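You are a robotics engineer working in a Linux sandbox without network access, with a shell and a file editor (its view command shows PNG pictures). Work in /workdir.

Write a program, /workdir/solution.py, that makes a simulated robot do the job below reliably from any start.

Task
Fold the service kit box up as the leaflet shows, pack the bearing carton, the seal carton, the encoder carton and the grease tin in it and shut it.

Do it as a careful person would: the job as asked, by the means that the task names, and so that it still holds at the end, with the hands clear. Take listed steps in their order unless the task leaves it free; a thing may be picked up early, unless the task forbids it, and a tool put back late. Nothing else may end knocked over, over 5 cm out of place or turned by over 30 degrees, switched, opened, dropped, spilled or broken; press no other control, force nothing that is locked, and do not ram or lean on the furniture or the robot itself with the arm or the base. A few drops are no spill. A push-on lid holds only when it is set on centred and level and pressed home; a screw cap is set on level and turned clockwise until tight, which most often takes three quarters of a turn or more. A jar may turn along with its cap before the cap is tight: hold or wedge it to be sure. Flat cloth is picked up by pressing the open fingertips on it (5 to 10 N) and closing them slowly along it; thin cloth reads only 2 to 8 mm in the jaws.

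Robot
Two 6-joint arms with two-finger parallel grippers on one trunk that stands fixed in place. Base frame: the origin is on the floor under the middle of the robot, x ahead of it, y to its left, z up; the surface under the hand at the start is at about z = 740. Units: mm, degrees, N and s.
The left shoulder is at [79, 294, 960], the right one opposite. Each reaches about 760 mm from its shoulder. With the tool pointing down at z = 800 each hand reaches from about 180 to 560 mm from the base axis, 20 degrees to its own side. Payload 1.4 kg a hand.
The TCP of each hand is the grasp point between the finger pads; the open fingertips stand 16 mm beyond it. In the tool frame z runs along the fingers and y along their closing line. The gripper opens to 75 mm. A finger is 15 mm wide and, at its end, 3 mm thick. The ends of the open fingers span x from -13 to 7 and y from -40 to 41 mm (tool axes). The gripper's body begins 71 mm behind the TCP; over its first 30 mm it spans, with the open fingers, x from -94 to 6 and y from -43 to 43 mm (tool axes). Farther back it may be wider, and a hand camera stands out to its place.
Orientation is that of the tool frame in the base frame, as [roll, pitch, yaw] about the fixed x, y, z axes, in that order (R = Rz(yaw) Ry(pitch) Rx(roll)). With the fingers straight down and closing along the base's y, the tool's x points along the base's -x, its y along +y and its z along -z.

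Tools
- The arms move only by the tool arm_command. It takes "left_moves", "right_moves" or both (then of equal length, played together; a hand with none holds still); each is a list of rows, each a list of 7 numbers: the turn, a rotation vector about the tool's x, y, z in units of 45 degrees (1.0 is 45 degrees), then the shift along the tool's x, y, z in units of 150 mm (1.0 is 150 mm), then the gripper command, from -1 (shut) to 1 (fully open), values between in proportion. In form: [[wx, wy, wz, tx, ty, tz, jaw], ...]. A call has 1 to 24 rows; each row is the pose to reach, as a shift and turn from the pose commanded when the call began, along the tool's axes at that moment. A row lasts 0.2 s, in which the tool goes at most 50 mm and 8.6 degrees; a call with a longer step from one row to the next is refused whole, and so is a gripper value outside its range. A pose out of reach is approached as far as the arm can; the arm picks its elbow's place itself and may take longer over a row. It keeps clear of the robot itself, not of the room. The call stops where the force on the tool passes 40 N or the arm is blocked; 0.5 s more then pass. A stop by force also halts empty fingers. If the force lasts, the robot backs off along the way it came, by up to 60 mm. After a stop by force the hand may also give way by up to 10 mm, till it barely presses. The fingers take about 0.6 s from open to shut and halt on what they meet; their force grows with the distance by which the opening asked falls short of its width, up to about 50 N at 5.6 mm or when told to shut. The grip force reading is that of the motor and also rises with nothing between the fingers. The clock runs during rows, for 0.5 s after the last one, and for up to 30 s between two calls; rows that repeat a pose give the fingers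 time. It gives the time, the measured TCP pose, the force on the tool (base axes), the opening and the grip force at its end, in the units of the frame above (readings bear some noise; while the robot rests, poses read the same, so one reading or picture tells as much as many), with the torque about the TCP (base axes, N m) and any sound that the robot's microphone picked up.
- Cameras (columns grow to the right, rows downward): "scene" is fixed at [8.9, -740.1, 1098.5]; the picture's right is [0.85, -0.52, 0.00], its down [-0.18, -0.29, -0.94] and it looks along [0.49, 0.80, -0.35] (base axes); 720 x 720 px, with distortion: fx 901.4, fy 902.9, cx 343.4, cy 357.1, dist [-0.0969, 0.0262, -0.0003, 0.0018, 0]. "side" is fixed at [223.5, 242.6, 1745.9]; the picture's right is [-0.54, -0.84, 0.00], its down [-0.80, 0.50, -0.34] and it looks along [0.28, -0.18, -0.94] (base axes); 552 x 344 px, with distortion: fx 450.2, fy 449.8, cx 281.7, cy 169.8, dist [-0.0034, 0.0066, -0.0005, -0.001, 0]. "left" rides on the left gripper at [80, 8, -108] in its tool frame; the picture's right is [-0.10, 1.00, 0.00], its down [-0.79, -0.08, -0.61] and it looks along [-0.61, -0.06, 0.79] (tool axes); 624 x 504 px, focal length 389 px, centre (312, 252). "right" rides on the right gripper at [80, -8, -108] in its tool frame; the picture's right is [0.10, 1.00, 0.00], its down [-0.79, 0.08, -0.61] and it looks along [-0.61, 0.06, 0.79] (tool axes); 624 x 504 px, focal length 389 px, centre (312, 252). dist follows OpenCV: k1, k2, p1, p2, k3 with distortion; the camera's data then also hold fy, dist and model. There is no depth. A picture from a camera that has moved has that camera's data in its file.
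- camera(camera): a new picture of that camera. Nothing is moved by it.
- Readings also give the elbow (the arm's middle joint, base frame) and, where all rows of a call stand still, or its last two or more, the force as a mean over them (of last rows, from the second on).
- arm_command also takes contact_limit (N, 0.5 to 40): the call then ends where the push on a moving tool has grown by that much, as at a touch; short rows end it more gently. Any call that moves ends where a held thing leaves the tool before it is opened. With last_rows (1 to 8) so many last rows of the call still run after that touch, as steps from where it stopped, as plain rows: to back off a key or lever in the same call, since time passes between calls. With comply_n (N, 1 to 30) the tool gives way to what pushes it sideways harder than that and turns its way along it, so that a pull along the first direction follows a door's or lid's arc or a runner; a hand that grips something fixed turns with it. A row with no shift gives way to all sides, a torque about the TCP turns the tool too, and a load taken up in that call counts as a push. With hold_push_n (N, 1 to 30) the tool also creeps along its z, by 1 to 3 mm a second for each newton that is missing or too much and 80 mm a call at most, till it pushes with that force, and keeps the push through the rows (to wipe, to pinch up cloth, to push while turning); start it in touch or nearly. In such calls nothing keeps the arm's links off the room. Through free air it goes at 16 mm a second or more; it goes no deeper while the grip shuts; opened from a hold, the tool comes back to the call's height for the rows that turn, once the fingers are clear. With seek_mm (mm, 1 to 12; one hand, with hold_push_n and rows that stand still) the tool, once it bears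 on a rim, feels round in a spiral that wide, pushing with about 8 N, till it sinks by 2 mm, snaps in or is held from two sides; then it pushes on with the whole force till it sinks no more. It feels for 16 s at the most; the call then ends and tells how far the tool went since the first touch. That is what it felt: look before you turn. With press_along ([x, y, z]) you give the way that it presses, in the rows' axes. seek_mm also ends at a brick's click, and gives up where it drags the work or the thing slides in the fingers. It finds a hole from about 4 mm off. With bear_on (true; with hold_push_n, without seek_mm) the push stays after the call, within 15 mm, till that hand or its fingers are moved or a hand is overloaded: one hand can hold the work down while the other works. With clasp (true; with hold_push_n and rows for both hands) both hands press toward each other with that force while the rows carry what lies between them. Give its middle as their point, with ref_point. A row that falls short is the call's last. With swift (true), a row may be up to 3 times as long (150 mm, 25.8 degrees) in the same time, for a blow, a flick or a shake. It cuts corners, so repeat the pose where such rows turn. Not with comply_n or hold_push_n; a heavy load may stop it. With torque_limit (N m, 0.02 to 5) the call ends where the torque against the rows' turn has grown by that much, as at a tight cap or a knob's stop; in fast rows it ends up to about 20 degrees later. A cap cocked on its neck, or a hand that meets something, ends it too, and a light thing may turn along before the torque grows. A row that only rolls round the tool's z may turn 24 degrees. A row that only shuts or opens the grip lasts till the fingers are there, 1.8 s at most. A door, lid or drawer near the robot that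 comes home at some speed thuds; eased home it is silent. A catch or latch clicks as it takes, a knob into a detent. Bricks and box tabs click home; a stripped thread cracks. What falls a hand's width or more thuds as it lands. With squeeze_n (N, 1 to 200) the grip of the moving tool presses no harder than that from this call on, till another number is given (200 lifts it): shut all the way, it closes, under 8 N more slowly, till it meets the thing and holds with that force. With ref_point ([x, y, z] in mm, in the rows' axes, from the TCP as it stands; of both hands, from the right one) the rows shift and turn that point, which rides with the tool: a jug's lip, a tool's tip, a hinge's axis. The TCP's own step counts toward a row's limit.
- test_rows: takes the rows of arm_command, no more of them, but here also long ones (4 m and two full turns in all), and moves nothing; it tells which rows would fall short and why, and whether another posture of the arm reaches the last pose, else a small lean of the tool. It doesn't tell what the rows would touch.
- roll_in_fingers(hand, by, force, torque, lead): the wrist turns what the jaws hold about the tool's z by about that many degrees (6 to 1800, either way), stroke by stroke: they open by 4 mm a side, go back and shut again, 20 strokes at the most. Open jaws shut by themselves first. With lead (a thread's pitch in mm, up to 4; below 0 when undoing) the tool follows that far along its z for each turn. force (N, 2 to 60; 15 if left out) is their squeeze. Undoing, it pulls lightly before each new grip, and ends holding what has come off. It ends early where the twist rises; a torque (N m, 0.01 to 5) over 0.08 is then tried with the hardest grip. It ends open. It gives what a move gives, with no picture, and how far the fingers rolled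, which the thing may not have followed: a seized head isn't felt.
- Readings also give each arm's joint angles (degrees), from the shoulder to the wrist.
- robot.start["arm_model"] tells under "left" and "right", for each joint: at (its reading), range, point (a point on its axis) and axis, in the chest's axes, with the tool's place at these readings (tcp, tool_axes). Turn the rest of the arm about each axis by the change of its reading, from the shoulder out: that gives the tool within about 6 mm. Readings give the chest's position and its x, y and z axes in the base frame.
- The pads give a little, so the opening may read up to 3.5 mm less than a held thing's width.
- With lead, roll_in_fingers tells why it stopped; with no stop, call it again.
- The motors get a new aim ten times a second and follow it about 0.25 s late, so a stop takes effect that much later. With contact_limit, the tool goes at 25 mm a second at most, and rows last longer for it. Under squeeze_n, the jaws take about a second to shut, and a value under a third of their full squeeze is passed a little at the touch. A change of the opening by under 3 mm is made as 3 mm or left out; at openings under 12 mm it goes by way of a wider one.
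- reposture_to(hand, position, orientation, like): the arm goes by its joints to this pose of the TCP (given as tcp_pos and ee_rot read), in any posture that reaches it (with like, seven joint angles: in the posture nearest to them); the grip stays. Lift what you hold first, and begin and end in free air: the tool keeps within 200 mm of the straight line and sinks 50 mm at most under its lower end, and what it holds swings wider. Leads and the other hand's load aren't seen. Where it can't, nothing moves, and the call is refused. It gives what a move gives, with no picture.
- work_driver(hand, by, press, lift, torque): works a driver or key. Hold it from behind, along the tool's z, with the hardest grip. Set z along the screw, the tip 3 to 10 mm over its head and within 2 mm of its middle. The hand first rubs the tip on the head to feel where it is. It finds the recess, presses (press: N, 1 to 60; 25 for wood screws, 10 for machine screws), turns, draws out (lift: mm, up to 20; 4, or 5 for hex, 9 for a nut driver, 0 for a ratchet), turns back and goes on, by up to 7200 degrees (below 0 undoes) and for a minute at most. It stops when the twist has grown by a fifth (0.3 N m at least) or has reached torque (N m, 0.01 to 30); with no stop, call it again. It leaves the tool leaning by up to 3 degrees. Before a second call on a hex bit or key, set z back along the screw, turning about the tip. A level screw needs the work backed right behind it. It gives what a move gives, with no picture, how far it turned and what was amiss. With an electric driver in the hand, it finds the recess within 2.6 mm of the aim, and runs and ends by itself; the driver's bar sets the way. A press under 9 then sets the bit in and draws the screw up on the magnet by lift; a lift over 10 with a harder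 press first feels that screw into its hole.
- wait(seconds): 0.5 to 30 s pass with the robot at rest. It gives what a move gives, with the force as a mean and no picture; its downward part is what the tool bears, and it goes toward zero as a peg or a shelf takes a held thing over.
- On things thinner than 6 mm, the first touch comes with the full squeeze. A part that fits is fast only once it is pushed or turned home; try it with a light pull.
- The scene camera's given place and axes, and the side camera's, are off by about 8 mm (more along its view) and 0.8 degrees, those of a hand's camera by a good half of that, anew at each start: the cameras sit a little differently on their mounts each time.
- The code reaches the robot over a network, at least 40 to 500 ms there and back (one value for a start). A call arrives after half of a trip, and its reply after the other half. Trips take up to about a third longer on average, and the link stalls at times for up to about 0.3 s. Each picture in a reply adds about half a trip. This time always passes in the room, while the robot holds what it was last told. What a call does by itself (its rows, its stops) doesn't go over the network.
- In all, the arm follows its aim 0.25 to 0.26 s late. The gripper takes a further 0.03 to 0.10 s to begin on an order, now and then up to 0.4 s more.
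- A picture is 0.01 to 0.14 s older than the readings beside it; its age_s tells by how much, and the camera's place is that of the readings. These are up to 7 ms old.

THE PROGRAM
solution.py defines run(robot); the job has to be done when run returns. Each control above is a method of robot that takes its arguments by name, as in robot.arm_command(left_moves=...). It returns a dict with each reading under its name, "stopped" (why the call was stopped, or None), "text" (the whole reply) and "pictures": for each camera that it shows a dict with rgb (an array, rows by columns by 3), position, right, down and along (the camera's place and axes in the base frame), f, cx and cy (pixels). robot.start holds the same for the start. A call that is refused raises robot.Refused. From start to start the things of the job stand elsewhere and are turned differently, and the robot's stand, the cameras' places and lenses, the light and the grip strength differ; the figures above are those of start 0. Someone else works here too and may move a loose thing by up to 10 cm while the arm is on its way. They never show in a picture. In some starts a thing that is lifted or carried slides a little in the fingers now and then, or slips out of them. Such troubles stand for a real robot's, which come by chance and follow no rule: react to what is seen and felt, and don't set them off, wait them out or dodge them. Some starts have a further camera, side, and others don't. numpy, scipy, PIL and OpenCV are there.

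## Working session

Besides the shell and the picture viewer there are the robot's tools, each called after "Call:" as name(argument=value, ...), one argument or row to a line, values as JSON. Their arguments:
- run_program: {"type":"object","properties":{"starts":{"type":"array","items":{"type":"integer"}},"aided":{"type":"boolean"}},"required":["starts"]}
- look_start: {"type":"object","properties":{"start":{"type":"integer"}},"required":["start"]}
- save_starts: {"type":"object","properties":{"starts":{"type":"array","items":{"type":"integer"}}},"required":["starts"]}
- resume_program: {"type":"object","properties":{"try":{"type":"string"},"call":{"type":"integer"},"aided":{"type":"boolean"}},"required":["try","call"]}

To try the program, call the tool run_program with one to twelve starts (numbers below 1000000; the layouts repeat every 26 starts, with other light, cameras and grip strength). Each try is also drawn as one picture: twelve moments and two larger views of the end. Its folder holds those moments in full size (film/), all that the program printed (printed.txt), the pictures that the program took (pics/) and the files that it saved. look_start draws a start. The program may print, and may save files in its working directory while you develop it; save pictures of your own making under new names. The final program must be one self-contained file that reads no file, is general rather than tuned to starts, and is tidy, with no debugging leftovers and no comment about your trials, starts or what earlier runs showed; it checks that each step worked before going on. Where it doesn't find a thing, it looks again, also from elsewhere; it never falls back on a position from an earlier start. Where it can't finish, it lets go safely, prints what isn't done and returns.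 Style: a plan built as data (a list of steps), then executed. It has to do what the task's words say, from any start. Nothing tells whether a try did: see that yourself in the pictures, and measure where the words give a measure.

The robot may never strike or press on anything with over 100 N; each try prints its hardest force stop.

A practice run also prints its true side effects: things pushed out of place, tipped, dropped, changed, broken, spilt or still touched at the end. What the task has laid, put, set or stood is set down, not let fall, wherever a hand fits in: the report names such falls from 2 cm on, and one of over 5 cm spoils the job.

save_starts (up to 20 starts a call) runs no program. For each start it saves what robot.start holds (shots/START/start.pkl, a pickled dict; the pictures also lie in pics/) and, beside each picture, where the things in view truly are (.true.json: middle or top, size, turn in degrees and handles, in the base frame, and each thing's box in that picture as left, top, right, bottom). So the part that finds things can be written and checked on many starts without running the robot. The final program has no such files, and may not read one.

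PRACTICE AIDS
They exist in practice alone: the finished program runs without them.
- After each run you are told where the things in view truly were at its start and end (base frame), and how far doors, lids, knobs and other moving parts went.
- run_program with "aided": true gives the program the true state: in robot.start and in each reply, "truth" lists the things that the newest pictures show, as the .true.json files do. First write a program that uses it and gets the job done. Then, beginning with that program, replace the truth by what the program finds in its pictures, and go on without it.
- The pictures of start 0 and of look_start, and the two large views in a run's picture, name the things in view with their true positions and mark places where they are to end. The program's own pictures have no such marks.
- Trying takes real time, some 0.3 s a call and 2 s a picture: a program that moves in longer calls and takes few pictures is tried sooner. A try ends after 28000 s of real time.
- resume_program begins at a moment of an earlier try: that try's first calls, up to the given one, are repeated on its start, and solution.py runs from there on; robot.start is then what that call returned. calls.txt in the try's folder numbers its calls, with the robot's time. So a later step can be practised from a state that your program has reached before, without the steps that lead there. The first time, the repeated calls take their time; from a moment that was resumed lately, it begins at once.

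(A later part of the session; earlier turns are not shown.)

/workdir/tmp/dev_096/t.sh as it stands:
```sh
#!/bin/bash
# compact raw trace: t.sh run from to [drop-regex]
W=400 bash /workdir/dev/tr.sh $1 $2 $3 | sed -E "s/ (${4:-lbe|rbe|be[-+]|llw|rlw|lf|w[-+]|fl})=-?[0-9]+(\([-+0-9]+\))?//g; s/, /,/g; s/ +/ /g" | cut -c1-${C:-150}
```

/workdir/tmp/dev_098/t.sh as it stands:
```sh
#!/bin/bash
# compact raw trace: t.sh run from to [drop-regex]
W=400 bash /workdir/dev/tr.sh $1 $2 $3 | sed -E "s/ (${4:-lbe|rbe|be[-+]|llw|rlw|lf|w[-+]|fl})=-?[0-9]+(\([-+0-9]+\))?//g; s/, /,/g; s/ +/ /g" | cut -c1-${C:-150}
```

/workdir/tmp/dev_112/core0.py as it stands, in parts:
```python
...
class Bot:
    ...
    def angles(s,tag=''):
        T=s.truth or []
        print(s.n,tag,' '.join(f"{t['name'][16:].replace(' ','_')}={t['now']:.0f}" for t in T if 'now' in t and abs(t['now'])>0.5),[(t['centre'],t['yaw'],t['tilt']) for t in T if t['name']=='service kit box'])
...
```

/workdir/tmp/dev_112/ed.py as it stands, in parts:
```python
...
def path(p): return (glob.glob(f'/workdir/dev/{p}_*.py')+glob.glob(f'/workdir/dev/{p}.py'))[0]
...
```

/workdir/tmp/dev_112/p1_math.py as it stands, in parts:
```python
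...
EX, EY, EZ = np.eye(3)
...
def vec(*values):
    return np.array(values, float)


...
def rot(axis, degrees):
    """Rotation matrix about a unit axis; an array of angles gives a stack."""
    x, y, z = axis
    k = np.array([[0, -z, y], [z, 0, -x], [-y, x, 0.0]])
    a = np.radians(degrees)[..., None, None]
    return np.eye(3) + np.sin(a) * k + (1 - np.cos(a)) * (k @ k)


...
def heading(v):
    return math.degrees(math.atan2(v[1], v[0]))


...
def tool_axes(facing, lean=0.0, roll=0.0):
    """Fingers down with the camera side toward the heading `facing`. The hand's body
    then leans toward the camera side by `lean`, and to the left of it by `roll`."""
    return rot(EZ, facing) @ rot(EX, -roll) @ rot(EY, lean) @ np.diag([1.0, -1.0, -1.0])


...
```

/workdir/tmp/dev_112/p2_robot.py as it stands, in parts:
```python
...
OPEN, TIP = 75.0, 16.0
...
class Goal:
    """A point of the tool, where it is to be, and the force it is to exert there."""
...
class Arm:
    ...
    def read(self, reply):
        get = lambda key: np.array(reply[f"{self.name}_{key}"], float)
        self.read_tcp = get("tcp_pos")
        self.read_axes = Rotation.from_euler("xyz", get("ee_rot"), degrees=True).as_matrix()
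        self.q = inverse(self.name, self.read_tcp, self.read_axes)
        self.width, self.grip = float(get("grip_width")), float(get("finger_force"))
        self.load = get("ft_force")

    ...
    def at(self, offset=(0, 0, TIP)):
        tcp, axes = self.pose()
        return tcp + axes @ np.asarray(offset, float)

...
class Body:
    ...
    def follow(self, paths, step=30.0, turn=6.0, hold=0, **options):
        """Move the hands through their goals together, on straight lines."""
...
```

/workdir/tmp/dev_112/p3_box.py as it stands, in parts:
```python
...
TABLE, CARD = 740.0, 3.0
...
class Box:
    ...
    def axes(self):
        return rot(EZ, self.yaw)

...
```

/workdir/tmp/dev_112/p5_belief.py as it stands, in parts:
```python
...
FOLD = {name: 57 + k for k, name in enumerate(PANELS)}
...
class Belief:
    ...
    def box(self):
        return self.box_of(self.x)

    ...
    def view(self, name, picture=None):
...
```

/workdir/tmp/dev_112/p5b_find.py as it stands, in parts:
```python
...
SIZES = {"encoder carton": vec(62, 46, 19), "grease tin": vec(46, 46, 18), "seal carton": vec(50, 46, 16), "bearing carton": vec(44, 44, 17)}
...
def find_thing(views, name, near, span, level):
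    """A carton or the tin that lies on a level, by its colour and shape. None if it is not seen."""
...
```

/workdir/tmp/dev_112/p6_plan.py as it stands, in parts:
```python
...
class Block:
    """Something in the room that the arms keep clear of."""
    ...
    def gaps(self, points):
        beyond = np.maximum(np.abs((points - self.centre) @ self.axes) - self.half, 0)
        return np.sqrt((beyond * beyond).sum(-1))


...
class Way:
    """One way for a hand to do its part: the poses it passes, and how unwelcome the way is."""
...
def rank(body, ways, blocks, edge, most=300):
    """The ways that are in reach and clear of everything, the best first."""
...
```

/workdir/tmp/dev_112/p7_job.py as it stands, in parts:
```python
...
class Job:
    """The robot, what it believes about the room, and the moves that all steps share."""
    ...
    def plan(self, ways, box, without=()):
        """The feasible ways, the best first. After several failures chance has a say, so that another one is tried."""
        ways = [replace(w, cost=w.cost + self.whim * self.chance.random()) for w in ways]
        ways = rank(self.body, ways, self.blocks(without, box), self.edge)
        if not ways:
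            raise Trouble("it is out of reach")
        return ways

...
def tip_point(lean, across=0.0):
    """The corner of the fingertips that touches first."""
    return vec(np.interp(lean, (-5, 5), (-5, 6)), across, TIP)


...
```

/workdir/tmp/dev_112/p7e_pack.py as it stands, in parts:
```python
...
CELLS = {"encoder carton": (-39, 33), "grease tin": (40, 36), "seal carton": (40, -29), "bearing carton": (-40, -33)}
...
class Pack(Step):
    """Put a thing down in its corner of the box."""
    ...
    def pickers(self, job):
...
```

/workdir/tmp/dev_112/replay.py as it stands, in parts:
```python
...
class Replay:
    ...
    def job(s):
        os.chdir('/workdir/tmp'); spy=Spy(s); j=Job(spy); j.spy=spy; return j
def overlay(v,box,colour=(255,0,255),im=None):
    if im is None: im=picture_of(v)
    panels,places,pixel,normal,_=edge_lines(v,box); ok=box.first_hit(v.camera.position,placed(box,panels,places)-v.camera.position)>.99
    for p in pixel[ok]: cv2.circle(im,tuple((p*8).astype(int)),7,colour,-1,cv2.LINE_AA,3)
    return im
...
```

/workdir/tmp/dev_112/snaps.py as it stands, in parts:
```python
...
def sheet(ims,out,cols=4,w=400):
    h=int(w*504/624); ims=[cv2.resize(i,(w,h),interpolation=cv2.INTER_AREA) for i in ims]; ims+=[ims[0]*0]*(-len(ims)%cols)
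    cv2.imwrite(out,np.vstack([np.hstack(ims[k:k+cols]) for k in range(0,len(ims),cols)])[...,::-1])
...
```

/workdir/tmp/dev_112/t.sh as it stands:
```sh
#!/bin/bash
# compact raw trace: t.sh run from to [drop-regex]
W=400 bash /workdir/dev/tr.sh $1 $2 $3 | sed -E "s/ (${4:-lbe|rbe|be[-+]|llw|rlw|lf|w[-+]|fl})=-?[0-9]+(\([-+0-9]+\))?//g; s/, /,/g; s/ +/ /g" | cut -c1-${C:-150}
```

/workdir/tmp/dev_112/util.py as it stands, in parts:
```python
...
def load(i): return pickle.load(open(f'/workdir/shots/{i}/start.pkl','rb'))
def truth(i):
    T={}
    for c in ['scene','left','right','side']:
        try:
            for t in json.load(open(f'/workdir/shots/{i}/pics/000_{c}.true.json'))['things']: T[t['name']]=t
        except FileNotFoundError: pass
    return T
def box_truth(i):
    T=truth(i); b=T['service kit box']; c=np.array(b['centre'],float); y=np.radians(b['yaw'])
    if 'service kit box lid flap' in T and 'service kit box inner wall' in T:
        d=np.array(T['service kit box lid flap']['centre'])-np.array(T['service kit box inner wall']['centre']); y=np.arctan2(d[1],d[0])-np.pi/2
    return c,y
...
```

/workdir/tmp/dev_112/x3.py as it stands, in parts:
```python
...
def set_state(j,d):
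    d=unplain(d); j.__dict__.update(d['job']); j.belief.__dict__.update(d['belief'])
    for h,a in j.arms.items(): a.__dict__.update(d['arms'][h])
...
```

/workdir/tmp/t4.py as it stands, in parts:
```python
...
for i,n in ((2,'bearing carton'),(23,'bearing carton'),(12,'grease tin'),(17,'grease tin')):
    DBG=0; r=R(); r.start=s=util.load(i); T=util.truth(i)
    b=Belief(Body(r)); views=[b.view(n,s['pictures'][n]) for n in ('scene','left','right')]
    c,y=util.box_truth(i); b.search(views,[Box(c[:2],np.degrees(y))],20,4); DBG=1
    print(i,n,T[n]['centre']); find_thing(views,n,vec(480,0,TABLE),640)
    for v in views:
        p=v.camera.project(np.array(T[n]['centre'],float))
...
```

```bash
cd /workdir; for a in "113_start0 841 896" "113_start22 857 948"; do C=200 bash dev/t.sh $a | sed -E 's/ (s.|fe.|be.|fr|to|in|w.|fl|ba|li)=-?[0-9]+(\([-+0-9]*\))?//g' | cut -c1-150; done; ls runs/113_start0/pics | grep png | awk -F_ '$1>=850 && $1<=875' | tr '\n' ' ';  ls runs/113_start22/pics | grep png | awk -F_ '$1>=857 && $1<=925' | tr '\n' ' '; cat dev/p4_see.py
```

```text
841 look rs [[-6,2,0]] [(72,0),(281,0)] box 486,-40,15 d(-11,-2,0.2) 
841 == pack encoder carton [('left',[180,15,(46.0)],0.0),('left',[90,15],1.5)]
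844 look l [[0,0,0]] [(0,0)] box 486,-40,15 d(-11,-2,0.2) 
849 gripped 45.6 46.0 [440. 383. 750.] [-1. 0.5 -0.6]
852 look l [[-1,0,-2]] [(94,0)] box 486,-39,15 d(-11,-1,0.3) 
856 set 45.2 [-2. 0. 9.] [-1.2 -0.2 7.5]
859 look l [[-1,-1,0]] [(116,0)] box 487,-38,15 d(-10,-0,0.3) 
859 TROUBLE pack encoder carton it is not seen in the box
871 look sslr [[1,1,1],[2,2,0]] [(317,0),(362,1),(207,0),(129,0)] box 486,-40,15 d(-11,-2,0.2) 
875 == pack encoder carton [('right',[15,40,(46.0)],0.0),('right',[270,40],2.8)]
877 look r [[0,-2,-1]] [(43,5)] box 485,-39,15 d(-12,-1,0.3) 
882 gripped 47.2 46.0 [437. -18. 757.] [ 1.2 -0.1 0.7]
885 look r [[-2,1,0]] [(40,2)] box 487,-39,15 d(-10,-1,-0.1) 
889 set 47.2 [-2. -5. 8.] [ 0.2 -1.1 5.9]
892 look r [[1,1,0]] [(52,0)] box 486,-40,15 d(-10,-1,-0.2) 
892 at [-43. 26. 10.]
892 CHECKPOINT 892
896 TROUBLE pack grease tin it is out of reach
857 == pack seal carton [('right',[270,15,(50.0)],0.0),('right',[270,15],1.2)]
860 look r [[-1,0,0]] [(45,0)] box 425,-73,14 d(-8,-5,0.2) 
864 gripped 0.0 50.0 [ 358. -398. 751.] [0.1 0. 0.9]
864 TROUBLE pack seal carton the fingers did not close on it
876 look sslr [[0,-1,1],[-2,-1,0]] [(375,0),(364,5),(134,0),(110,0)] box 427,-72,14 d(-6,-4,0.4) 
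880 == pack seal carton [('right',[270,15,(50.0)],0.0),('right',[270,15],1.2)]
882 look r [[0,0,0]] [(0,0)] box 427,-72,14 d(-6,-4,0.4) 
887 gripped 48.8 50.0 [ 386. -445. 752.] [ 4.4 -1.3 0.8]
890 look r [[0,-1,-1]] [(51,0)] box 427,-71,14 d(-6,-3,0.2) 
894 set 48.8 [-2. -2. 7.] [1.3 1.1 5.4]
897 look r [[0,-1,0]] [(62,2)] box 426,-70,14 d(-7,-2,0.0) 
897 at [ 38. -30. 8.]
897 CHECKPOINT 897
901 == pack bearing carton [('right',[180,15,(44.0)],0.0),('right',[270,15],1.1)]
903 look r [[0,0,0]] [(0,0)] box 426,-70,14 d(-7,-2,0.0) 
908 gripped 43.6 44.0 [ 468. -361. 749.] [0.1 0.6 1.2]
911 look r [[0,1,0]] [(84,1)] box 427,-70,14 d(-6,-2,0.4) 
915 set 43.6 [-6. -2. 4.] [5.1 2.4 5.1]
918 look r [[0,0,0]] [(76,1)] box 427,-70,14 d(-6,-2,0.3) 
918 TROUBLE pack bearing carton it is not seen in the box
930 look sslr [[1,2,0],[0,2,0]] [(376,0),(351,5),(138,0),(107,0)] box 427,-72,14 d(-6,-4,0.4) 
948 TROUBLE pack bearing carton it is out of reach
859_left.png 860_right.png 861_scene.png 862_scene.png 863_side.png 864_left.png 865_right.png 868_right.png 857_left.png 864_left.png 865_scene.png 866_side.png 867_left.png 868_right.png 870_left.png 872_right.png 874_left.png 877_left.png 884_left.png 891_left.png 892_scene.png 893_side.png 894_left.png 895_right.png 898_right.png 911_scene.png 912_side.png 913_left.png 914_right.png 915_scene.png 916_side.png 917_left.png 918_right.png 920_right.png 

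# ------------------------------------------------------------------ vision

@dataclass
class Camera:
    position: np.ndarray
    axes: np.ndarray  # columns: right, down, along
    focal: np.ndarray
    centre: np.ndarray
    distortion: np.ndarray

    @classmethod
    def of(cls, picture):
        u, _, v = np.linalg.svd(np.column_stack([picture[k] for k in ("right", "down", "along")]))
        return cls(np.array(picture["position"], float), u @ v, vec(picture["f"], picture.get("fy", picture["f"])),
                   vec(picture["cx"], picture["cy"]), np.array(picture.get("dist", np.zeros(5)), float))

    def moved(self, change):
        """Shifted and turned along its own axes."""
        return replace(self, position=self.position + self.axes @ change[:3], axes=self.axes @ turned_by(change[3:]))

    def depth(self, points):
        return (points - self.position) @ self.axes[:, 2]

    def project(self, points):
        p = (points - self.position) @ self.axes
        return np.where(p[..., 2:] > 20, p[..., :2] / np.maximum(p[..., 2:], 20) * self.focal + self.centre, -1000)

    def rays(self, pixels):
        return np.concatenate([(pixels - self.centre) / self.focal, np.ones_like(pixels[..., :1])], -1) @ self.axes.T

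    def shadow(self, points):
        """Where points stand in front of the table top."""
        drop = np.maximum(self.position[2] - points[:, 2:], 20)
        return (self.position + (points - self.position) * (self.position[2] - TABLE) / drop)[:, :2]


TINTS = {"card": (0.43, 0.12), "table": (-0.35, 0.04), "grey": (0.04, 0.02), "bearing carton": (-0.85, -0.2),
         "seal carton": (0.9, -0.8), "encoder carton": (-0.15, 0.95), "grease tin": (0.95, 0.65)}


def tints(rgb):
    """Red against blue, and green against both: neither depends on the brightness."""
    r, g, b = np.log(rgb + 8).transpose(2, 0, 1)
    return np.dstack([r - b, 2 * g - r - b])


def colour_cast(tint):
    """The camera's cast, and the share of the given tints that bears it out."""
    casts = np.arange(-0.33, 0.33, 0.01)[:, None]
    card, table, grey = (np.abs(tint[:, 0] - TINTS[kind][0] - casts) < 0.04 for kind in ("card", "table", "grey"))
    k = (card.mean(1) ** 0.25 + table.mean(1) ** 0.25 + 0.5 * grey.mean(1) ** 0.25).argmax()
    offsets = np.vstack([tint[card[k]] - TINTS["card"], tint[table[k]] - TINTS["table"], np.zeros(2)])
    return np.median(offsets, 0), min(card[k].mean(), table[k].mean())


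class View:
    """A picture freed of distortion. Its warmth is 1 on card, -1 on the table and 0 on grey."""

    def __init__(self, name, picture, casts):
        self.name, self.given = name, Camera.of(picture)
        rgb, c = np.ascontiguousarray(picture["rgb"]), self.given
        if c.distortion.any():
            rgb = cv2.undistort(rgb, np.array([[c.focal[0], 0, c.centre[0]], [0, c.focal[1], c.centre[1]], [0, 0, 1]]), c.distortion)
        rgb = cv2.GaussianBlur(rgb.astype(np.float32), (0, 0), 0.7)
        tint = tints(rgb)
        self.size, self.camera = vec(rgb.shape[1], rgb.shape[0]), c
        middle = c.project(corners(range(340, 600, 4), range(-420, 421, 4), [TABLE]))
        probes = tint[::3, ::3].reshape(-1, 2) if name in HANDS else tint[tuple(middle[self.shows(middle)].T[::-1].astype(int))]
        casts[name] = max(casts.get(name, (0, -1)), colour_cast(probes), key=lambda cast: cast[1])
        tint = tint - casts[name][0]
        nearest = np.argmin([np.square(tint - t).sum(2) for t in TINTS.values()], 0)
        self.kinds = {kind: nearest == k for k, kind in enumerate(TINTS)}
        self.light = np.log(rgb.mean(2) + 8)
        self.warmth = (tint[..., 0] - TINTS["grey"][0]) / (TINTS["card"][0] - TINTS["grey"][0])

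    def evidence(self, kind):
        """1 where a kind of thing is seen, -1 where it is seen not to be, and 0 where it may be hidden."""
        return self.kinds[kind] * 1.0 - (self.kinds["table"] if kind == "card" else ~self.kinds["grey"] & ~self.kinds[kind])

    def sample(self, image, pixels):
        flat, image = pixels.reshape(1, -1, 2).astype(np.float32), image.astype(np.float32)
        parts = [cv2.remap(image, flat[:, k:k + 30000], None, cv2.INTER_LINEAR)[0] for k in range(0, flat.shape[1], 30000)]
        return np.concatenate([np.zeros(0, np.float32)] + parts).reshape(pixels.shape[:-1])

    def shows(self, pixels, margin=3):
        return ((pixels > margin) & (pixels < self.size - 1 - margin)).all(-1)

    def from_above(self, image, xs, ys):
        """An image laid on the table top."""
        return self.sample(image, self.camera.project(np.stack(np.meshgrid(xs, ys, TABLE, indexing="ij"), -1)[:, :, 0]))


def locate(sights, solids, centre, yaws, span, cell):
    """The place and yaw at which a shape covers the most evidence, and the share of it that the best sight bears out.
    A sight is a view and its evidence. A solid is a weight and the corners of a convex part, given from the shape's foot."""
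    shadows = [[[view.camera.shadow(corners @ rot(EZ, yaw).T + vec(*centre, TABLE)) - centre for _, corners in solids]
                for yaw in yaws] for view, _ in sights]
    totals, shares, slack = 0, 0, int(span / cell)
    for (view, evidence), outlines in zip(sights, shadows):
        half = int(min(max(np.abs(o).max() for parts in outlines for o in parts), 500) / cell) + 1
        steps = cell * np.arange(-half - slack, half + slack + 1)
        ground, scores = view.from_above(evidence, centre[0] + steps, centre[1] + steps), []
        for parts in outlines:
            shape = np.zeros((2 * half + 1,) * 2, np.float32)
            for (weight, _), outline in zip(solids, parts):
                corners = (8 * (outline[:, ::-1] / cell + half)).round().astype(np.int32)
                cv2.fillConvexPoly(shape, cv2.convexHull(corners), weight, shift=3)
            scores.append(cv2.matchTemplate(ground, shape, cv2.TM_CCORR) / np.abs(shape).sum())
        totals, shares = totals + np.array(scores), np.maximum(shares, scores)
    off = np.hypot(*np.mgrid[-slack:slack + 1, -slack:slack + 1]) * cell
    k, i, j = np.unravel_index((totals - 2e-5 * off).argmax(), totals.shape)
    return centre + cell * (vec(i, j) - slack), yaws[k], shares[k, i, j]


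def placed(box, panels, places):
    frames = box.frames()
    r, t = (np.array([frames[n][k] for n in PANELS]) for k in (0, 1))
    return apply(r[panels], places) + t[panels]


def edge_lines(view, box, chosen=np.s_[:]):
    """Points on the corners of the panels' edges that lie in a picture: panel, place on the blank,
    pixel, the normal there that points away from the panel, and how many pixels a millimetre of the edge takes."""
    panels, along = np.tile(EDGE_PANEL[chosen], 2), np.tile(EDGE_ALONG[chosen], (2, 1))
    lift = np.repeat([EZ, -EZ], len(panels) // 2, axis=0) * CARD / 2
    places = np.tile(EDGE_PLACE[chosen], (2, 1)) + lift
    pixel, ahead, inner = (view.camera.project(placed(box, panels, p))
                           for p in (places, places + along, places - 0.3 * lift - 0.5 * np.cross(along, EZ)))
    scale = np.maximum(np.linalg.norm(ahead - pixel, axis=1), 1e-6)
    normal = (ahead - pixel)[:, ::-1] * (1, -1) / scale[:, None]
    normal *= np.sign(((pixel - inner) * normal).sum(1))[:, None]
    keep = view.shows(pixel)
    return panels[keep], places[keep], pixel[keep], normal[keep], scale[keep]


def outline(view, box, chosen=np.s_[:]):
    """Those of the edge points beyond which no more of the box is seen."""
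    panels, places, pixel, normal, _ = edge_lines(view, box, chosen)
    beyond = view.camera.rays(pixel + vec(1.2, 3, 5)[:, None, None] * normal)
    keep = np.isinf(box.first_hit(view.camera.position, beyond)).all(0)
    return panels[keep], places[keep], pixel[keep], normal[keep]


def match_outline(view, box, reach, chosen):
    """Pair points of the model's outline with the nearest step from card to table colour."""
    panels, places, pixel, normal = outline(view, box, chosen)
    steps = np.arange(-reach - 3, reach + 3.1, 0.5)
    lines = pixel[:, None] + steps[:, None] * normal[:, None]
    warmth = view.sample(view.warmth, lines)
    inside, outside = warmth[:, :-12], warmth[:, 12:]
    drop = (warmth[:, 4:-8] - warmth[:, 8:-4]) * (inside > 0.4) * (outside < -0.5) * view.shows(lines[:, 6:-6])
    best = (drop * (1 - 0.5 * np.abs(steps[6:-6]) / reach)).argmax(1)
    rows = np.arange(len(best))
    keep = drop[rows, best] > 0.45
    near = np.clip(best[:, None] + np.arange(-3, 4), 0, drop.shape[1] - 1)
    weight = np.maximum(drop[rows[:, None], near], 1e-6) ** 2
    found = pixel + normal * ((steps[6:-6][near] * weight).sum(1) / weight.sum(1))[:, None]
    return panels[keep], places[keep], found[keep], normal[keep]


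def agreement(view, box):
    """How many points of the model's outline have card inside and table outside, and how many have the same on both sides."""
    _, _, pixel, normal = outline(view, box)
    inside, outside = (view.sample(view.evidence("card"), pixel + d * normal) for d in (-3.5, 3.5))
    return int((inside - outside > 1.5).sum()), int((inside * outside > 0.5).sum())


def likeness(view, boxes, chosen):
    """How well each of several boxes, which differ in the chosen edges, explains a picture:
    its outline is to hold card and no table, and where it shows an edge the picture is to have one."""
    camera, lines = view.camera, [edge_lines(view, box, chosen) for box in boxes]
    pixels = np.concatenate([pixel for _, _, pixel, _, _ in lines])
    if len(pixels) < 20:
        return np.zeros(len(boxes))
    low, high, card = pixels.min(0) - 3, pixels.max(0) + 3, view.evidence("card")
    grid = low + (high - low) * (np.arange(3000)[:, None] * (0.7548777, 0.5698403) % 1)
    rays, worth, scores = camera.rays(grid), view.sample(card, grid) * np.prod(high - low) / len(grid) / 60, []
    for box, (panels, places, pixel, normal, scale) in zip(boxes, lines):
        across = pixel[:, None] + np.arange(-4, 4.1)[:, None] * normal[:, None]
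        patch = across + np.linspace(-2.5, 2.5, 6)[:, None, None, None] * (normal[:, ::-1] * (1, -1) * scale[:, None])[:, None]
        light, warmth = (view.sample(image, patch).mean(0) for image in (view.light, view.warmth))
        contrast = (np.abs(light[:, 4:8] - light[:, 1:5]) + 0.15 * np.abs(warmth[:, 4:8] - warmth[:, 1:5])).max(1)
        shown = box.first_hit(camera.position, placed(box, panels, places) - camera.position) > 0.99
        shown &= np.abs(view.sample(card, across[:, ::8])).min(1) > 0.5
        edges = np.clip(contrast / 0.07 - 1, -1, 1.5) * shown * np.minimum(scale, 3) / 3
        scores.append(edges.sum() + worth[np.isfinite(box.first_hit(camera.position, rays))].sum())
    return np.array(scores)


def fingertips(view, expected):
    """The tips of the open fingers, where they stand out against card or table."""
    found = []
    for x, y in expected.astype(int):
        window = np.s_[y - 36:y + 70, x - 40:x + 40]
        finger = (np.abs(view.warmth[window]) < 0.55).astype(np.uint8)
        finger = cv2.morphologyEx(finger, cv2.MORPH_OPEN, np.ones((5, 5)))
        labels = cv2.connectedComponents(finger)[1]
        finger = labels == np.bincount(labels[-1], weights=finger[-1]).argmax()
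        widths = finger.sum(1)
        top = (widths > 0).argmax()
        if 3 < top < 68 and 10 <= widths[top + 8] <= 21 and 22 <= widths[top + 24] <= 38:
            found.append(vec(x - 40 + np.nonzero(finger[top:top + 4])[1].mean(), y - 36 + top))
    return np.array(found) if len(found) == 2 else None
```

```bash
cd /workdir; ls runs/113_start0/pics | grep png | sed -n '150,175p' | tr '\n' ' '; grep -n camera runs/113_start0/calls.txt | awk '$1>840' | sed -n '1,3p'; sed -n '842,862p' runs/113_start0/calls.txt | tr '\n' ';'; cat tmp/t5.py
```

```text
596_left.png 597_scene.png 599_left.png 611_left.png 612_scene.png 614_left.png 625_left.png 626_scene.png 628_left.png 640_left.png 641_scene.png 643_left.png 654_left.png 655_scene.png 657_left.png 668_left.png 669_scene.png 671_left.png 683_left.png 684_scene.png 686_left.png 701_left.png 702_scene.png 704_left.png 718_left.png 719_scene.png 8:8 24.5 s camera
92:92 189.9 s camera
93:93 190.4 s camera
842 1592.9 s arm_command;843 1595.3 s arm_command;844 1595.5 s camera;845 1597.9 s arm_command;846 1598.8 s arm_command;847 1599.6 s arm_command;848 1600.7 s arm_command;849 1603.8 s arm_command;850 1605.1 s arm_command;851 1610.8 s arm_command;852 1611.0 s camera;853 1612.6 s arm_command;854 1613.5 s arm_command;855 1614.4 s arm_command;856 1616.5 s arm_command;857 1617.8 s arm_command;858 1619.0 s arm_command;859 1619.2 s camera;860 1622.5 s arm_command;861 1624.0 s arm_command;862 1627.1 s arm_command;exec(open('/workdir/dev/replay.py').read())
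def show(run,ns,out,cols=3,w=520):
    R=Replay(run); ims=[]
    for n in ns:
        k=max(int(f.split('_')[-1][:-4]) for f in glob.glob(R.dir+'/look_*.pkl') if int(f.split('_')[-1][:-4])<n)
        d,cams,kw,T,n1=pickle.load(open(f'{R.dir}/look_{k}.pkl','rb')); j=R.job(); set_state(j,d); R.n=k
        vs=[j.belief.view(c) for c in dict.fromkeys(cams+('scene',)*bool(kw.get('folds')))]
        pre=[overlay(v,j.box,(0,0,255)) for v in vs]
        m=j.belief.follow(vs,kw.get('folds') or {},2)
        print(n,cams,kw,m,[agreement(v,j.box) for v in vs])
        ims+=[crop(v,j.box,overlay(v,j.box,im=p)) for v,p in zip(vs,pre)]
    sheet(ims,out,cols,w)
if __name__=='__main__':
    show(sys.argv[1],[int(a) for a in sys.argv[2:]],'/workdir/tmp/o.png')
```

```bash
cd /workdir; cat dev/replay.py; cat > tmp/t7.py <<'E'
exec(open('/workdir/dev/replay.py').read())
ims=[]
for run,n,name,cell in (('113_start0',858,'encoder carton',(-39,33)),('113_start22',917,'bearing carton',(-40,-33)),('113_start22',859,'seal carton',None)):
    R=Replay(run); d,cams,kw,T,n1=pickle.load(open(f'{R.dir}/look_{n}.pkl','rb')); j=R.job(); set_state(j,d); R.n=n
    vs=[j.belief.view(c) for c in cams]; j.belief.follow(vs,{},2); v=vs[0]
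    near=j.box.at(*cell) if cell else j.things[name].centre
    t=find_thing(vs,name,near,90,TABLE); print(name,None if t is None else t.centre,T[name]['centre'],v.kinds[name].sum())
    im=overlay(v,j.box).copy(); im[v.kinds[name]]=(255,0,255); ims.append(im)
sheet(ims,'/workdir/tmp/o.png',3,520)
E
python3 tmp/t7.py
```

```text
"""Offline replay of a try's pictures."""
import sys,glob,pickle,os,time,cv2,numpy as np
sys.path.insert(0,'/workdir/dev')
for f in ['p1_math','p1b_shape','p2_robot','p3_box','p4_see','p5_belief','p5b_find','p6_plan']+sorted(os.path.basename(p)[:-3] for p in glob.glob('/workdir/dev/p7*.py'))+['dbg','x3']: exec(compile(open(f'/workdir/dev/{f}.py').read(),f,'exec'))
import util
np.set_printoptions(precision=1,suppress=True,linewidth=190)
class Replay:
    Refused=ValueError
    def __init__(s,run):
        s.dir=glob.glob(f'/workdir/runs/{run}')[0]; s.log={e[0]:e for e in pickle.load(open(s.dir+'/log.pkl','rb'))}; s.n=min(s.log)-1
        files=sorted((f for f in glob.glob(s.dir+'/pics/*.png') if not os.path.basename(f).startswith('000_')),key=lambda f:int(os.path.basename(f).split('_')[0]))
        cams=[n for n,e in s.log.items() if e[1]=='camera']; s.files=dict(zip(cams[::-1],files[::-1]))
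        i=int(s.dir.split('start')[1].split('_')[0]); s.start=util.load(i%26); s.start['truth']=list(util.truth(i%26).values())
        for c in list(s.start['pictures']):
            if os.path.exists(f'{s.dir}/pics/000_{c}.png'): s.start['pictures'][c]=util.loadpic(f'{s.dir}/pics/000_{c}.png')
    def pic(s,n):
        c,p=next(iter(s.log[n][3].items())); assert c in s.files[n]; return c,dict(p,rgb=cv2.imread(s.files[n])[...,::-1].copy())
    def arm_command(s,**k): s.n+=1; return s.log[s.n][2]
    def camera(s,camera):
        n=s.n+1
        if n in s.log and s.log[n][1]=='camera' and camera in s.log[n][3]: s.n=n
        else:
            n=[m for m in s.files if camera in s.log[m][3] and abs(m-s.n)<=4 and all(s.log[j][1]=='camera' for j in range(min(m,s.n),max(m,s.n)+1))]
            if not n: raise Trouble('no such picture: '+camera)
            n=n[0]
        return dict(s.log[n][2],pictures=dict([s.pic(n)]))
    def job(s):
        os.chdir('/workdir/tmp'); spy=Spy(s); j=Job(spy); j.spy=spy; return j
def overlay(v,box,colour=(255,0,255),im=None):
    if im is None: im=picture_of(v)
    panels,places,pixel,normal,_=edge_lines(v,box); ok=box.first_hit(v.camera.position,placed(box,panels,places)-v.camera.position)>.99
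    for p in pixel[ok]: cv2.circle(im,tuple((p*8).astype(int)),7,colour,-1,cv2.LINE_AA,3)
    return im
_init=View.__init__
def _keep(s,name,picture,casts): _init(s,name,picture,casts); s.raw=picture['rgb']
View.__init__=_keep
def picture_of(v):
    c=v.given; im=np.ascontiguousarray(v.raw).copy()
    return cv2.undistort(im,np.array([[c.focal[0],0,c.centre[0]],[0,c.focal[1],c.centre[1]],[0,0,1]]),c.distortion) if c.distortion.any() else im
def crop(v,box,im,size=(624,504)):
    if v.name in HANDS: return im
    p=v.camera.project(box.outline()); c=(p.min(0)+p.max(0))/2; z=min(size/(np.ptp(p,axis=0)+30)); return cv2.warpAffine(im,np.array([[z,0,size[0]/2-z*c[0]],[0,z,size[1]/2-z*c[1]]]),size)
from snaps import sheet
encoder carton [440.4 -19.8 749.5] [450.0, -18.0, 752.0] 3948
bearing carton None [397.0, -109.0, 751.0] 3776
seal carton [ 360.7 -393.4  748. ] [366.0, -389.0, 748.0] 6530
```

View /workdir/tmp/o.png

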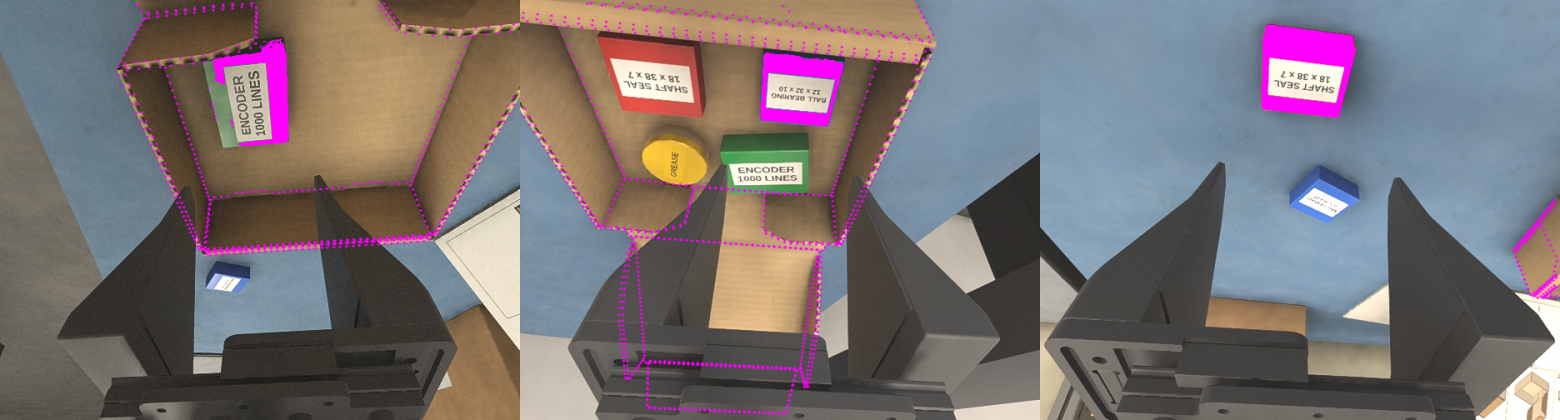

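```bash
cd /workdir; cat dev/fake.py dev/p6_plan.py dev/p1b_shape.py
```

```text
"""A kinematic stand-in for the robot, to check planning without a try."""
import sys,os,time,pickle,json,numpy as np
sys.path.insert(0,'/workdir'); sys.path.insert(0,'/workdir/dev'); i=int(sys.argv[1]); os.makedirs(f'/workdir/tmp/f{i}',exist_ok=True); os.chdir(f'/workdir/tmp/f{i}')
import solution as S, util
from scipy.spatial.transform import Rotation as Ro
class Fake:
    Refused=ValueError
    def __init__(s,i):
        s.start=util.load(i); s.start['truth']=list(util.truth(i).values()); s.r={k:v for k,v in s.start.items() if k not in('pictures','truth')}; s.r.update(text='',stopped=None)
    def arm_command(s,left_moves=None,right_moves=None,**k):
        for h,m in (('left',left_moves),('right',right_moves)):
            if m:
                R=Ro.from_euler('xyz',s.r[h+'_ee_rot'],degrees=True).as_matrix(); x=np.array(m[-1])
                s.r[h+'_tcp_pos']=s.r[h+'_tcp_pos']+R@x[3:6]*150; s.r[h+'_ee_rot']=Ro.from_matrix(R@S.turned_by(x[:3]*45)).as_euler('xyz',degrees=True); s.r[h+'_grip_width']=max((x[6]+1)*37.5,58*(k.get('squeeze_n')==5))
                n=len(m)
        s.r['time']+=.2*n+.5; return dict(s.r)
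    def camera(s,camera): return dict(s.r,pictures={camera:s.start['pictures'][camera]})
S.Job.miss=lambda s,h,g:np.zeros(3)
spy=S.Spy(Fake(i)); job=S.Aided(spy)
for a in job.arms.values(): a.error=np.zeros(12); a.settle()
job.belief.x[56]=np.degrees(util.box_truth(i)[1])
if os.path.exists('/workdir/tmp/rooms.pkl'):
    job.edge,extra=pickle.load(open('/workdir/tmp/rooms.pkl','rb'))[i]; job.things.update({k:S.Block(*v) for k,v in extra.items()})
def setbox(b):
    for n,a in b.angles.items(): job.belief.x[S.FOLD[n]]=a
def look(*c,folds=None):
    if folds: setbox(cur.outcome(job.box))
job.look=look; job.ck=lambda:None; job.sync=lambda:None
t=time.time(); plan=S.make_plan(job); out=[]
for k,cur in enumerate(plan):
    t1=time.time(); b0=job.box
    if cur.done(job): continue
    try:
        ways=S.arrange(job,plan[k:]); b=job.box
        tag=f"{'[%.0f,%.0f,%.0f] '%(*b.centre,b.yaw) if b.distance(b0)>1 else ''}{type(cur).__name__[:2]}{cur.name[0]}{cur.name[-1] if cur.name[-1] in '+-' else ''}:{sum(w.cost for w in ways):.1f}"
        out.append(tag); cur.act(job,*ways)
    except S.Trouble as e:
        out.append(f'**{cur}: {e}**'); job.held={}; job.let_go()
    setbox(cur.outcome(job.box))
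    if isinstance(cur,S.Pack): job.things[cur.name].centre=job.box.at(*S.CELLS[cur.name],9)
    if job.box.distance(b0)>1:
        for n in S.CELLS:
            if b0.holds(job.things[n].centre): job.things[n].centre=job.box.at(*S.CELLS[n],9)
c,y=util.box_truth(i)
print(i,'(%.0f,%.0f,%.0f) edge %.0f:'%(c[0],c[1],np.degrees(y),job.edge),' '.join(out),'| %.0f s, sim %.0f'%(time.time()-t,job.body.reply['time']))


# ---------------------------------------------------------------- planning

@dataclass
class Block:
    """Something in the room that the arms keep clear of."""
    centre: np.ndarray
    axes: np.ndarray
    half: np.ndarray

    def gaps(self, points):
        beyond = np.maximum(np.abs((points - self.centre) @ self.axes) - self.half, 0)
        return np.sqrt((beyond * beyond).sum(-1))


def panel_blocks(box, without=()):
    blocks = []
    for name, (r, t) in list(box.frames().items())[1:]:
        low, high = PANELS[name].outline.min(0), PANELS[name].outline.max(0)
        if name not in without:
            blocks.append(Block(r @ (low + high) / 2 + t, r, (high - low + CARD * EZ) / 2))
    return blocks


@dataclass
class Way:
    """One way for a hand to do its part: the poses it passes, and how unwelcome the way is."""
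    hand: str
    goals: list
    cost: float = 0.0
    detail: object = None
    balls: np.ndarray = None


def unease(gap, scale=8.0):
    """Small where there is room to spare, and prohibitive where there is none."""
    return np.exp(-np.maximum(gap, 0) / scale) * 3 + (gap < 0) * (10 - gap)


PROHIBITIVE = 10.0
REST = {"left": vec(5, 8, 88, 80, 0, 0), "right": vec(-5, 8, 88, 80, 0, 0)}


def other(hand):
    return HANDS[1 - HANDS.index(hand)]


def self_unease(told):
    return unease(trunk_gap(told) - 6) + unease(ball_gaps(told, told, HAND, UPPER) - 10)


def room_unease(points, blocks, part=BEYOND_TIPS):
    points, radii = points[..., part, :], RADII[part]
    gaps = points[..., 2] - TABLE
    for block in blocks:
        gaps = np.minimum(gaps, block.gaps(points))
    return unease((gaps - radii).min(-1) - 2, 5.0)


def off_table(points, edge):
    """Whether a fingertip that is to bear on the table is beyond its edge."""
    return ((points[..., TIPS, 2] < TABLE + 8) & (points[..., TIPS, 0] < edge + 4)).any((-1, -2))


def strain(arm, goals):
    """How near the joints come to their ends, the arm to being blocked and the wrist to giving way, over a row of goals."""
    slack, turns, give = arm.demands(goals)
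    room = np.minimum(joint_room(slack + turns), joint_room(slack)).min(-1)
    overload = np.maximum(np.radians(np.abs(turns)) * JOINT_STIFFNESS - WRIST_TORQUE, 0)[..., 3:].max((-1, -2))
    return unease(room - 3, 6.0) + unease(1.22 * MOST_GIVE - give.max(-1), 20.0) + overload, slack + turns


def stacked(ways):
    return Goal.stack([Goal.stack(w.goals) for w in ways])


def rank(body, ways, blocks, edge, most=300):
    """The ways that are in reach and clear of everything, the best first."""
    ranked = []
    for hand in HANDS:
        own = [w for w in ways if w.hand == hand]
        if not own:
            continue
        goals = stacked(own)
        cost, told = strain(body.arms[hand], goals)
        cost += [w.cost for w in own]
        keep = np.array([k for k in np.argsort(cost)[:2 * most] if cost[k] < PROHIBITIVE], int)
        if len(keep):
            points = [balls(hand, q[keep], goals.jaw[keep]) for q in (told, inverse(hand, goals.tcp, goals.axes))]
            cost = cost[keep] + self_unease(points[0]).max(1) + room_unease(points[1], blocks).max(1)
            cost += PROHIBITIVE * off_table(points[1], edge)
            ranked += [replace(own[k], cost=c, balls=np.concatenate([p, q]))
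                       for k, c, p, q in zip(keep, cost, *points) if c < PROHIBITIVE]
    return sorted(ranked, key=lambda w: w.cost)[:most]


def strain_elsewhere(arm, ways, box, places):
    """The least strain on an arm if the box, and its ways with it, lay at each of the places (x, y, yaw)."""
    own = [w for w in ways if w.hand == arm.name]
    own = own[::len(own) // 60 | 1]
    goals, costs = stacked(own), []
    for part in np.array_split(places, len(places) // 60 + 1):
        turn = rot(EZ, part[:, 2] - box.yaw)[:, None, None]
        point = apply(turn, goals.point - vec(*box.centre, 0)) + (part * (1, 1, 0))[:, None, None]
        moved = Goal(point, turn @ goals.axes, goals.jaw, goals.offset, apply(turn, goals.force), apply(turn, goals.moment))
        costs.append((strain(arm, moved)[0] + [w.cost for w in own]).min(1))
    return np.concatenate(costs)


def best_pair(workers, helpers, extra):
    """The two ways, one for each hand, that go together best."""
    best, lowest = None, np.inf
    for worker in workers:
        costs = np.array([worker.cost + w.cost + extra(worker, w) if w.hand != worker.hand else np.inf for w in helpers])
        able = np.nonzero(costs < min(lowest, PROHIBITIVE))[0]
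        if len(able):
            theirs = np.array([helpers[k].balls for k in able])
            gaps = np.min([ball_gaps(own, theirs, OUTERMOST, OUTERMOST) for own in worker.balls], (0, 2))
            costs = costs[able] + unease(gaps - 10, 12.0)
            if costs.min() < min(lowest, PROHIBITIVE):
                helper, lowest = helpers[able[costs.argmin()]], costs.min()
                best = replace(worker, cost=lowest - helper.cost), helper
    if best is None:
        raise Trouble("the two hands do not both get there")
    return best


def route(body, hand, end, jaw, blocks):
    """Joint angles to pass on a clear way to `end`, or None."""
    arm, idle = body.arms[hand], body.arms[other(hand)]
    start, chance = inverse(hand, *arm.commanded), np.random.default_rng(0)
    still = balls(idle.name, np.array([idle.q, inverse(idle.name, *idle.commanded)]), vec(idle.jaw, idle.jaw))

    def trouble(q):
        told, true = balls(hand, q, jaw), balls(hand, q + arm.error[:6], jaw) + arm.error[6:9]
        crowding = unease(ball_gaps(told[..., None, :, :], still, OUTERMOST, OUTERMOST).min(-1) - 12)
        return self_unease(told) + crowding + room_unease(true, blocks, np.s_[:])

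    def excess(q):
        """Only near its ends may the way be as tight as they are."""
        allowed = 1.5
        for tight, pose in zip(trouble(np.array([start, end])), (start, end)):
            near = np.linalg.norm(forward(hand, q)[0] - forward(hand, pose)[0], axis=-1) < 25
            allowed = np.maximum(allowed, (tight + 0.5) * near)
        return trouble(q) - allowed

    raised = lambda q, by: q + by * vec(0, -1, 0.1, 0.9, 0, 0)
    tries = [[(start, end)], [(raised(start, a), raised(end, b)) for a, b in product((6, 12, 20, 30), repeat=2)]]
    for spread in (8, 12, 25, 40):
        tries.append([tuple(raised(q, 14) + chance.normal(0, spread, 6) * (0.7, 0.5, 0.6, 0.8, 0.7, 1) for q in (start, end))
                      for _ in range(30)])
    for vias in tries:
        corners = np.clip([(start, *via, end) for via in vias], JOINT_LOW + 1, JOINT_HIGH - 1)
        worst = excess(np.linspace(corners[:, :-1], corners[:, 1:], 12, axis=2)).max((1, 2))
        length = np.abs(np.diff(corners, axis=1)).max(2).sum(1)
        for k in np.argsort(worst + length / 60):
            if worst[k] <= 0 and excess(np.linspace(corners[k, :-1], corners[k, 1:], 60, axis=1)).max() <= 0.3:
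                return [q for q, before in zip(corners[k, 1:], corners[k]) if np.abs(q - before).max() > 0.1] or [end]
    return None


# ------------------------------------------------------ the robot's shape
# The arm is a string of balls. Finger and hand balls are given as x, (y,) z, radius in the tool frame.

TIP_BALLS = np.array([(1, 13, 2), (3, 3, 3), (-12, 4, 3), (2, -8, 4), (-22, -6, 4)], float)
FINGER_BALLS = np.array([(1, -19, 5), (-1, -31, 7), (-4, -46, 10), (-36, -18, 5), (-52, -30, 6),
                         (-70, -42, 7), (-87, -48, 8), (-22, -30, 7), (-30, -46, 10), (-55, -48, 9)], float)
HAND_BALLS = np.array([(x, y, -78, 14) for x in (-80, -56, -32, -8) for y in (-30, 0, 30)]
                      + [(-44, 0, z, 32) for z in (-112, -140, -168)]
                      + [(15, 0, -128, 10), (48, 0, -128, 10), (84, 0, -124, 22)], float)
JAW_BALLS = np.array([(x, s, z, r) for group in (TIP_BALLS, FINGER_BALLS) for x, z, r in group for s in (-1, 1)])
RADII = np.r_[JAW_BALLS[:, 3], HAND_BALLS[:, 3], [36] * 3, [30] * 2, [38], [31] * 6, [40] * 2, [35] * 6]
TIPS, FINGERS, HAND, UPPER = np.s_[:10], np.s_[10:30], np.s_[:51], np.s_[-8:]
BEYOND_TIPS, BEYOND_FINGERS, BELOW_ELBOW = np.s_[10:], np.s_[30:], np.s_[:54]
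OUTERMOST = np.r_[2, 3, 14, 15, 22, 23, 30, 32, 33, 35, 36, 38, 39, 41:59]


def balls(hand, q, jaw):
    places, spins, tcp, axes = chain(hand, q)
    shoulder, elbow, knuckle, wrist = (places[..., k, :] for k in (1, 2, 3, 4))
    out = -spins[..., 4, :]
    crank = elbow + rot(EZ, q[..., 0]) @ rot(EY, q[..., 1] + q[..., 2] - 90) @ vec(60, 0, 60)
    tool = np.broadcast_to(np.vstack([JAW_BALLS, HAND_BALLS])[:, :3], q.shape[:-1] + (48, 3)).copy()
    tool[..., :30, 1] *= np.asarray(jaw)[..., None] / 2 + JAW_BALLS[:, 3]
    arm = [wrist + d * out for d in (10, 42, 72)] + [wrist + 60 * out + s * (knuckle - wrist - 60 * out) for s in (0.35, 0.7)]
    arm += [knuckle + s * (crank - knuckle) for s in np.arange(7) / 7] + [crank]
    arm += [elbow + s * (shoulder - elbow) for s in np.arange(7) / 6]
    return np.concatenate([tool @ np.swapaxes(axes, -1, -2) + tcp[..., None, :], np.stack(arm, -2)], -2)


def ball_gaps(a, b, part_a=np.s_[:], part_b=np.s_[:]):
    """The narrowest gap between two strings of balls."""
    a, b = a[..., part_a, :].astype(np.float32), b[..., part_b, :].astype(np.float32)
    squares = (a * a).sum(-1)[..., None] + (b * b).sum(-1)[..., None, :] - 2 * a @ np.swapaxes(b, -1, -2)
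    return (np.sqrt(np.maximum(squares, 0)) - (RADII[part_a, None] + RADII[part_b]).astype(np.float32)).min((-1, -2))


def trunk_gap(points):
    """The gap to the space that the robot keeps free round its stand."""
    front = np.where(np.arange(len(RADII)) < len(JAW_BALLS), 176, 160)[BELOW_ELBOW]
    ahead, above = points[..., BELOW_ELBOW, 0] - front, points[..., BELOW_ELBOW, 2] - 920
    return (np.hypot(np.maximum(ahead, 0), np.maximum(above, 0)) - RADII[BELOW_ELBOW]).min(-1)
```

```bash
cd /workdir; cat > dev/dry.py <<'E'
exec(open('/workdir/dev/replay.py').read())
ROOMS=pickle.load(open('/workdir/tmp/rooms.pkl','rb'))
class Still:
    Refused=ValueError
    def __init__(s,i): s.start=util.load(i)
def dry(i):
    job=Job(Still(i)); job.note=lambda *a:None; job.ck=lambda:None
    c,y=util.box_truth(i); job.belief.x[54:57]=c[0],c[1],np.degrees(y)
    job.edge,extra=ROOMS[i]; job.things.update({k:Block(*v) for k,v in extra.items()})
    return job
def setbox(job,b):
    job.belief.x[54:57]=(*b.centre,b.yaw)
    for n,a in b.angles.items(): job.belief.x[FOLD[n]]=a
E
cat > tmp/t8.py <<'E'
exec(open('/workdir/dev/dry.py').read())
for i in range(26):
    job=dry(i); out=[]
    for n in CELLS:
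        t=job.things[n]; r=min(np.hypot(*(t.centre[:2]-(60,s*300))) for s in (1,-1))
        try:
            w=job.plan(Pack(n).pickers(job),job.box,[n]); leans=sorted({x.detail[1] for x in w})
            if len(leans)<4: out.append('%s r%.0f %s c%.1f'%(n[:3],r,leans,w[0].cost))
        except Trouble: out.append('%s r%.0f (%.0f,%.0f) NONE'%(n[:3],r,*t.centre[:2]))
    if out: print(i,out)
E
python3 tmp/t8.py
```

```text
Traceback (most recent call last):
  File "/workdir/tmp/t8.py", line 5, in <module>
    t=job.things[n]; r=min(np.hypot(*(t.centre[:2]-(60,s*300))) for s in (1,-1))
      ~~~~~~~~~~^^^
KeyError: 'encoder carton'
```

```bash
cd /workdir; python3 - <<'E'
import re
s=open('dev/dry.py').read()
s=s.replace("    return job\n","""    T=util.truth(i)
    for n in SIZES:
        t=T[n]; job.things[n]=Block(vec(*t.get('centre',t.get('middle'))),rot(EZ,t['yaw']),SIZES[n]/2)
    return job
""",1)
open('dev/dry.py','w').write(s)
E
python3 - <<'E'
import sys; sys.path.insert(0,'/workdir/dev'); import util,pickle
print(util.truth(0)['encoder carton']); print(pickle.load(open('/workdir/tmp/rooms.pkl','rb'))[0][1].keys())
E
python3 tmp/t8.py
```

```text
{'name': 'encoder carton', 'centre': [453.0, 384.0, 749.0], 'size': [62.0, 46.0, 19.0], 'yaw': -117.0, 'tilt': 0, 'foot_top_z': [740.0, 759.0], 'box': [156, 259, 187, 284]}
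dict_keys(['leaflet'])
0 ['gre r656 [48] c1.0']
2 ['sea r565 [30, 40, 48] c0.5']
5 ['bea r592 [30, 40, 48] c0.6']
8 ['gre r589 [30, 40, 48] c0.6']
10 ['bea r637 [40, 48] c1.0']
12 ['bea r601 [40, 48] c0.7']
13 ['sea r671 [48] c1.7']
14 ['sea r710 (766,-225) NONE']
18 ['sea r560 [30, 40, 48] c0.5']
21 ['enc r657 [48] c1.0']
22 ['enc r195 [-20, 0] c0.6']
25 ['enc r545 [30, 40, 48] c0.4']
```

```bash
cd /workdir; cat > tmp/t8.py <<'E'
exec(open('/workdir/dev/dry.py').read())
job=dry(14); t=job.things['seal carton']; print(t.centre,heading(t.axes[:,0]),heading(t.centre-vec(60,-300,0)), job.things['leaflet'].centre, job.things['leaflet'].gaps(t.centre))
for lean,z in ((40,3),(48,3),(50,3),(52,6),(54,9),(56,12)):
  for off in (0,20,35):
    best=0
    for r in range(560,800,3):
        ax=tool_axes(180+off,lean); g=Goal(vec(60+r,-300,TABLE+z),ax,OPEN,tip_point(lean))
        w=rank(job.body,[Way('right',[g])],[],job.edge)
        if w and w[0].cost<6: best=r;c=w[0].cost
    print(lean,z,off,best,'%.1f'%c if best else '',end=' | ')
  print()
for ro,z in ((60,8),(65,10),(70,14)):
    best=0
    for r in range(560,800,3):
      for s in (1,-1):
        ax=tool_axes(90*s,0,ro*s*-1); g=Goal(vec(60+r,-300,TABLE+z),ax,0)
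        for g in (g,replace(g,axes=tool_axes(90*s,0,ro*s))):
            w=rank(job.body,[Way('right',[g])],[],job.edge)
            if w and w[0].cost<6: best=r;c=w[0].cost
    print('roll',ro,z,best,c)
E
python3 tmp/t8.py; grep -n "def tool_axes" -A8 dev/p1_math.py
```

```text
[ 766. -225.  748.] -146.0 6.063919324171512 [803.8 131.2 838.6] 124.6097098952082
40 3 0 656 3.0 | 40 3 20 647 2.3 | 40 3 35 632 2.7 | 
48 3 0 686 2.7 | 48 3 20 677 3.0 | 48 3 35 656 2.1 | 
50 3 0 692 2.5 | 50 3 20 683 2.9 | 50 3 35 662 2.5 | 
52 6 0 698 2.5 | 52 6 20 689 2.9 | 52 6 35 668 2.8 | 
54 9 0 707 4.1 | 54 9 20 695 3.3 | 54 9 35 674 3.5 | 
56 12 0 713 4.7 | 56 12 20 701 4.1 | 56 12 35 680 4.6 | 
roll 60 8 743 3.1923253885166374
roll 65 10 749 3.1801526727154252
roll 70 14 752 3.6608953710587953
66:def tool_axes(facing, lean=0.0, roll=0.0):
67-    """Fingers down with the camera side toward the heading `facing`. The hand's body
68-    then leans toward the camera side by `lean`, and to the left of it by `roll`."""
69-    return rot(EZ, facing) @ rot(EX, -roll) @ rot(EY, lean) @ np.diag([1.0, -1.0, -1.0])
70-
71-
72-# -------------------------------------------------------------- kinematics
73-
74-ARM_BASE = {"left": vec(60, 300, 960), "right": vec(60, -300, 960)}
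```

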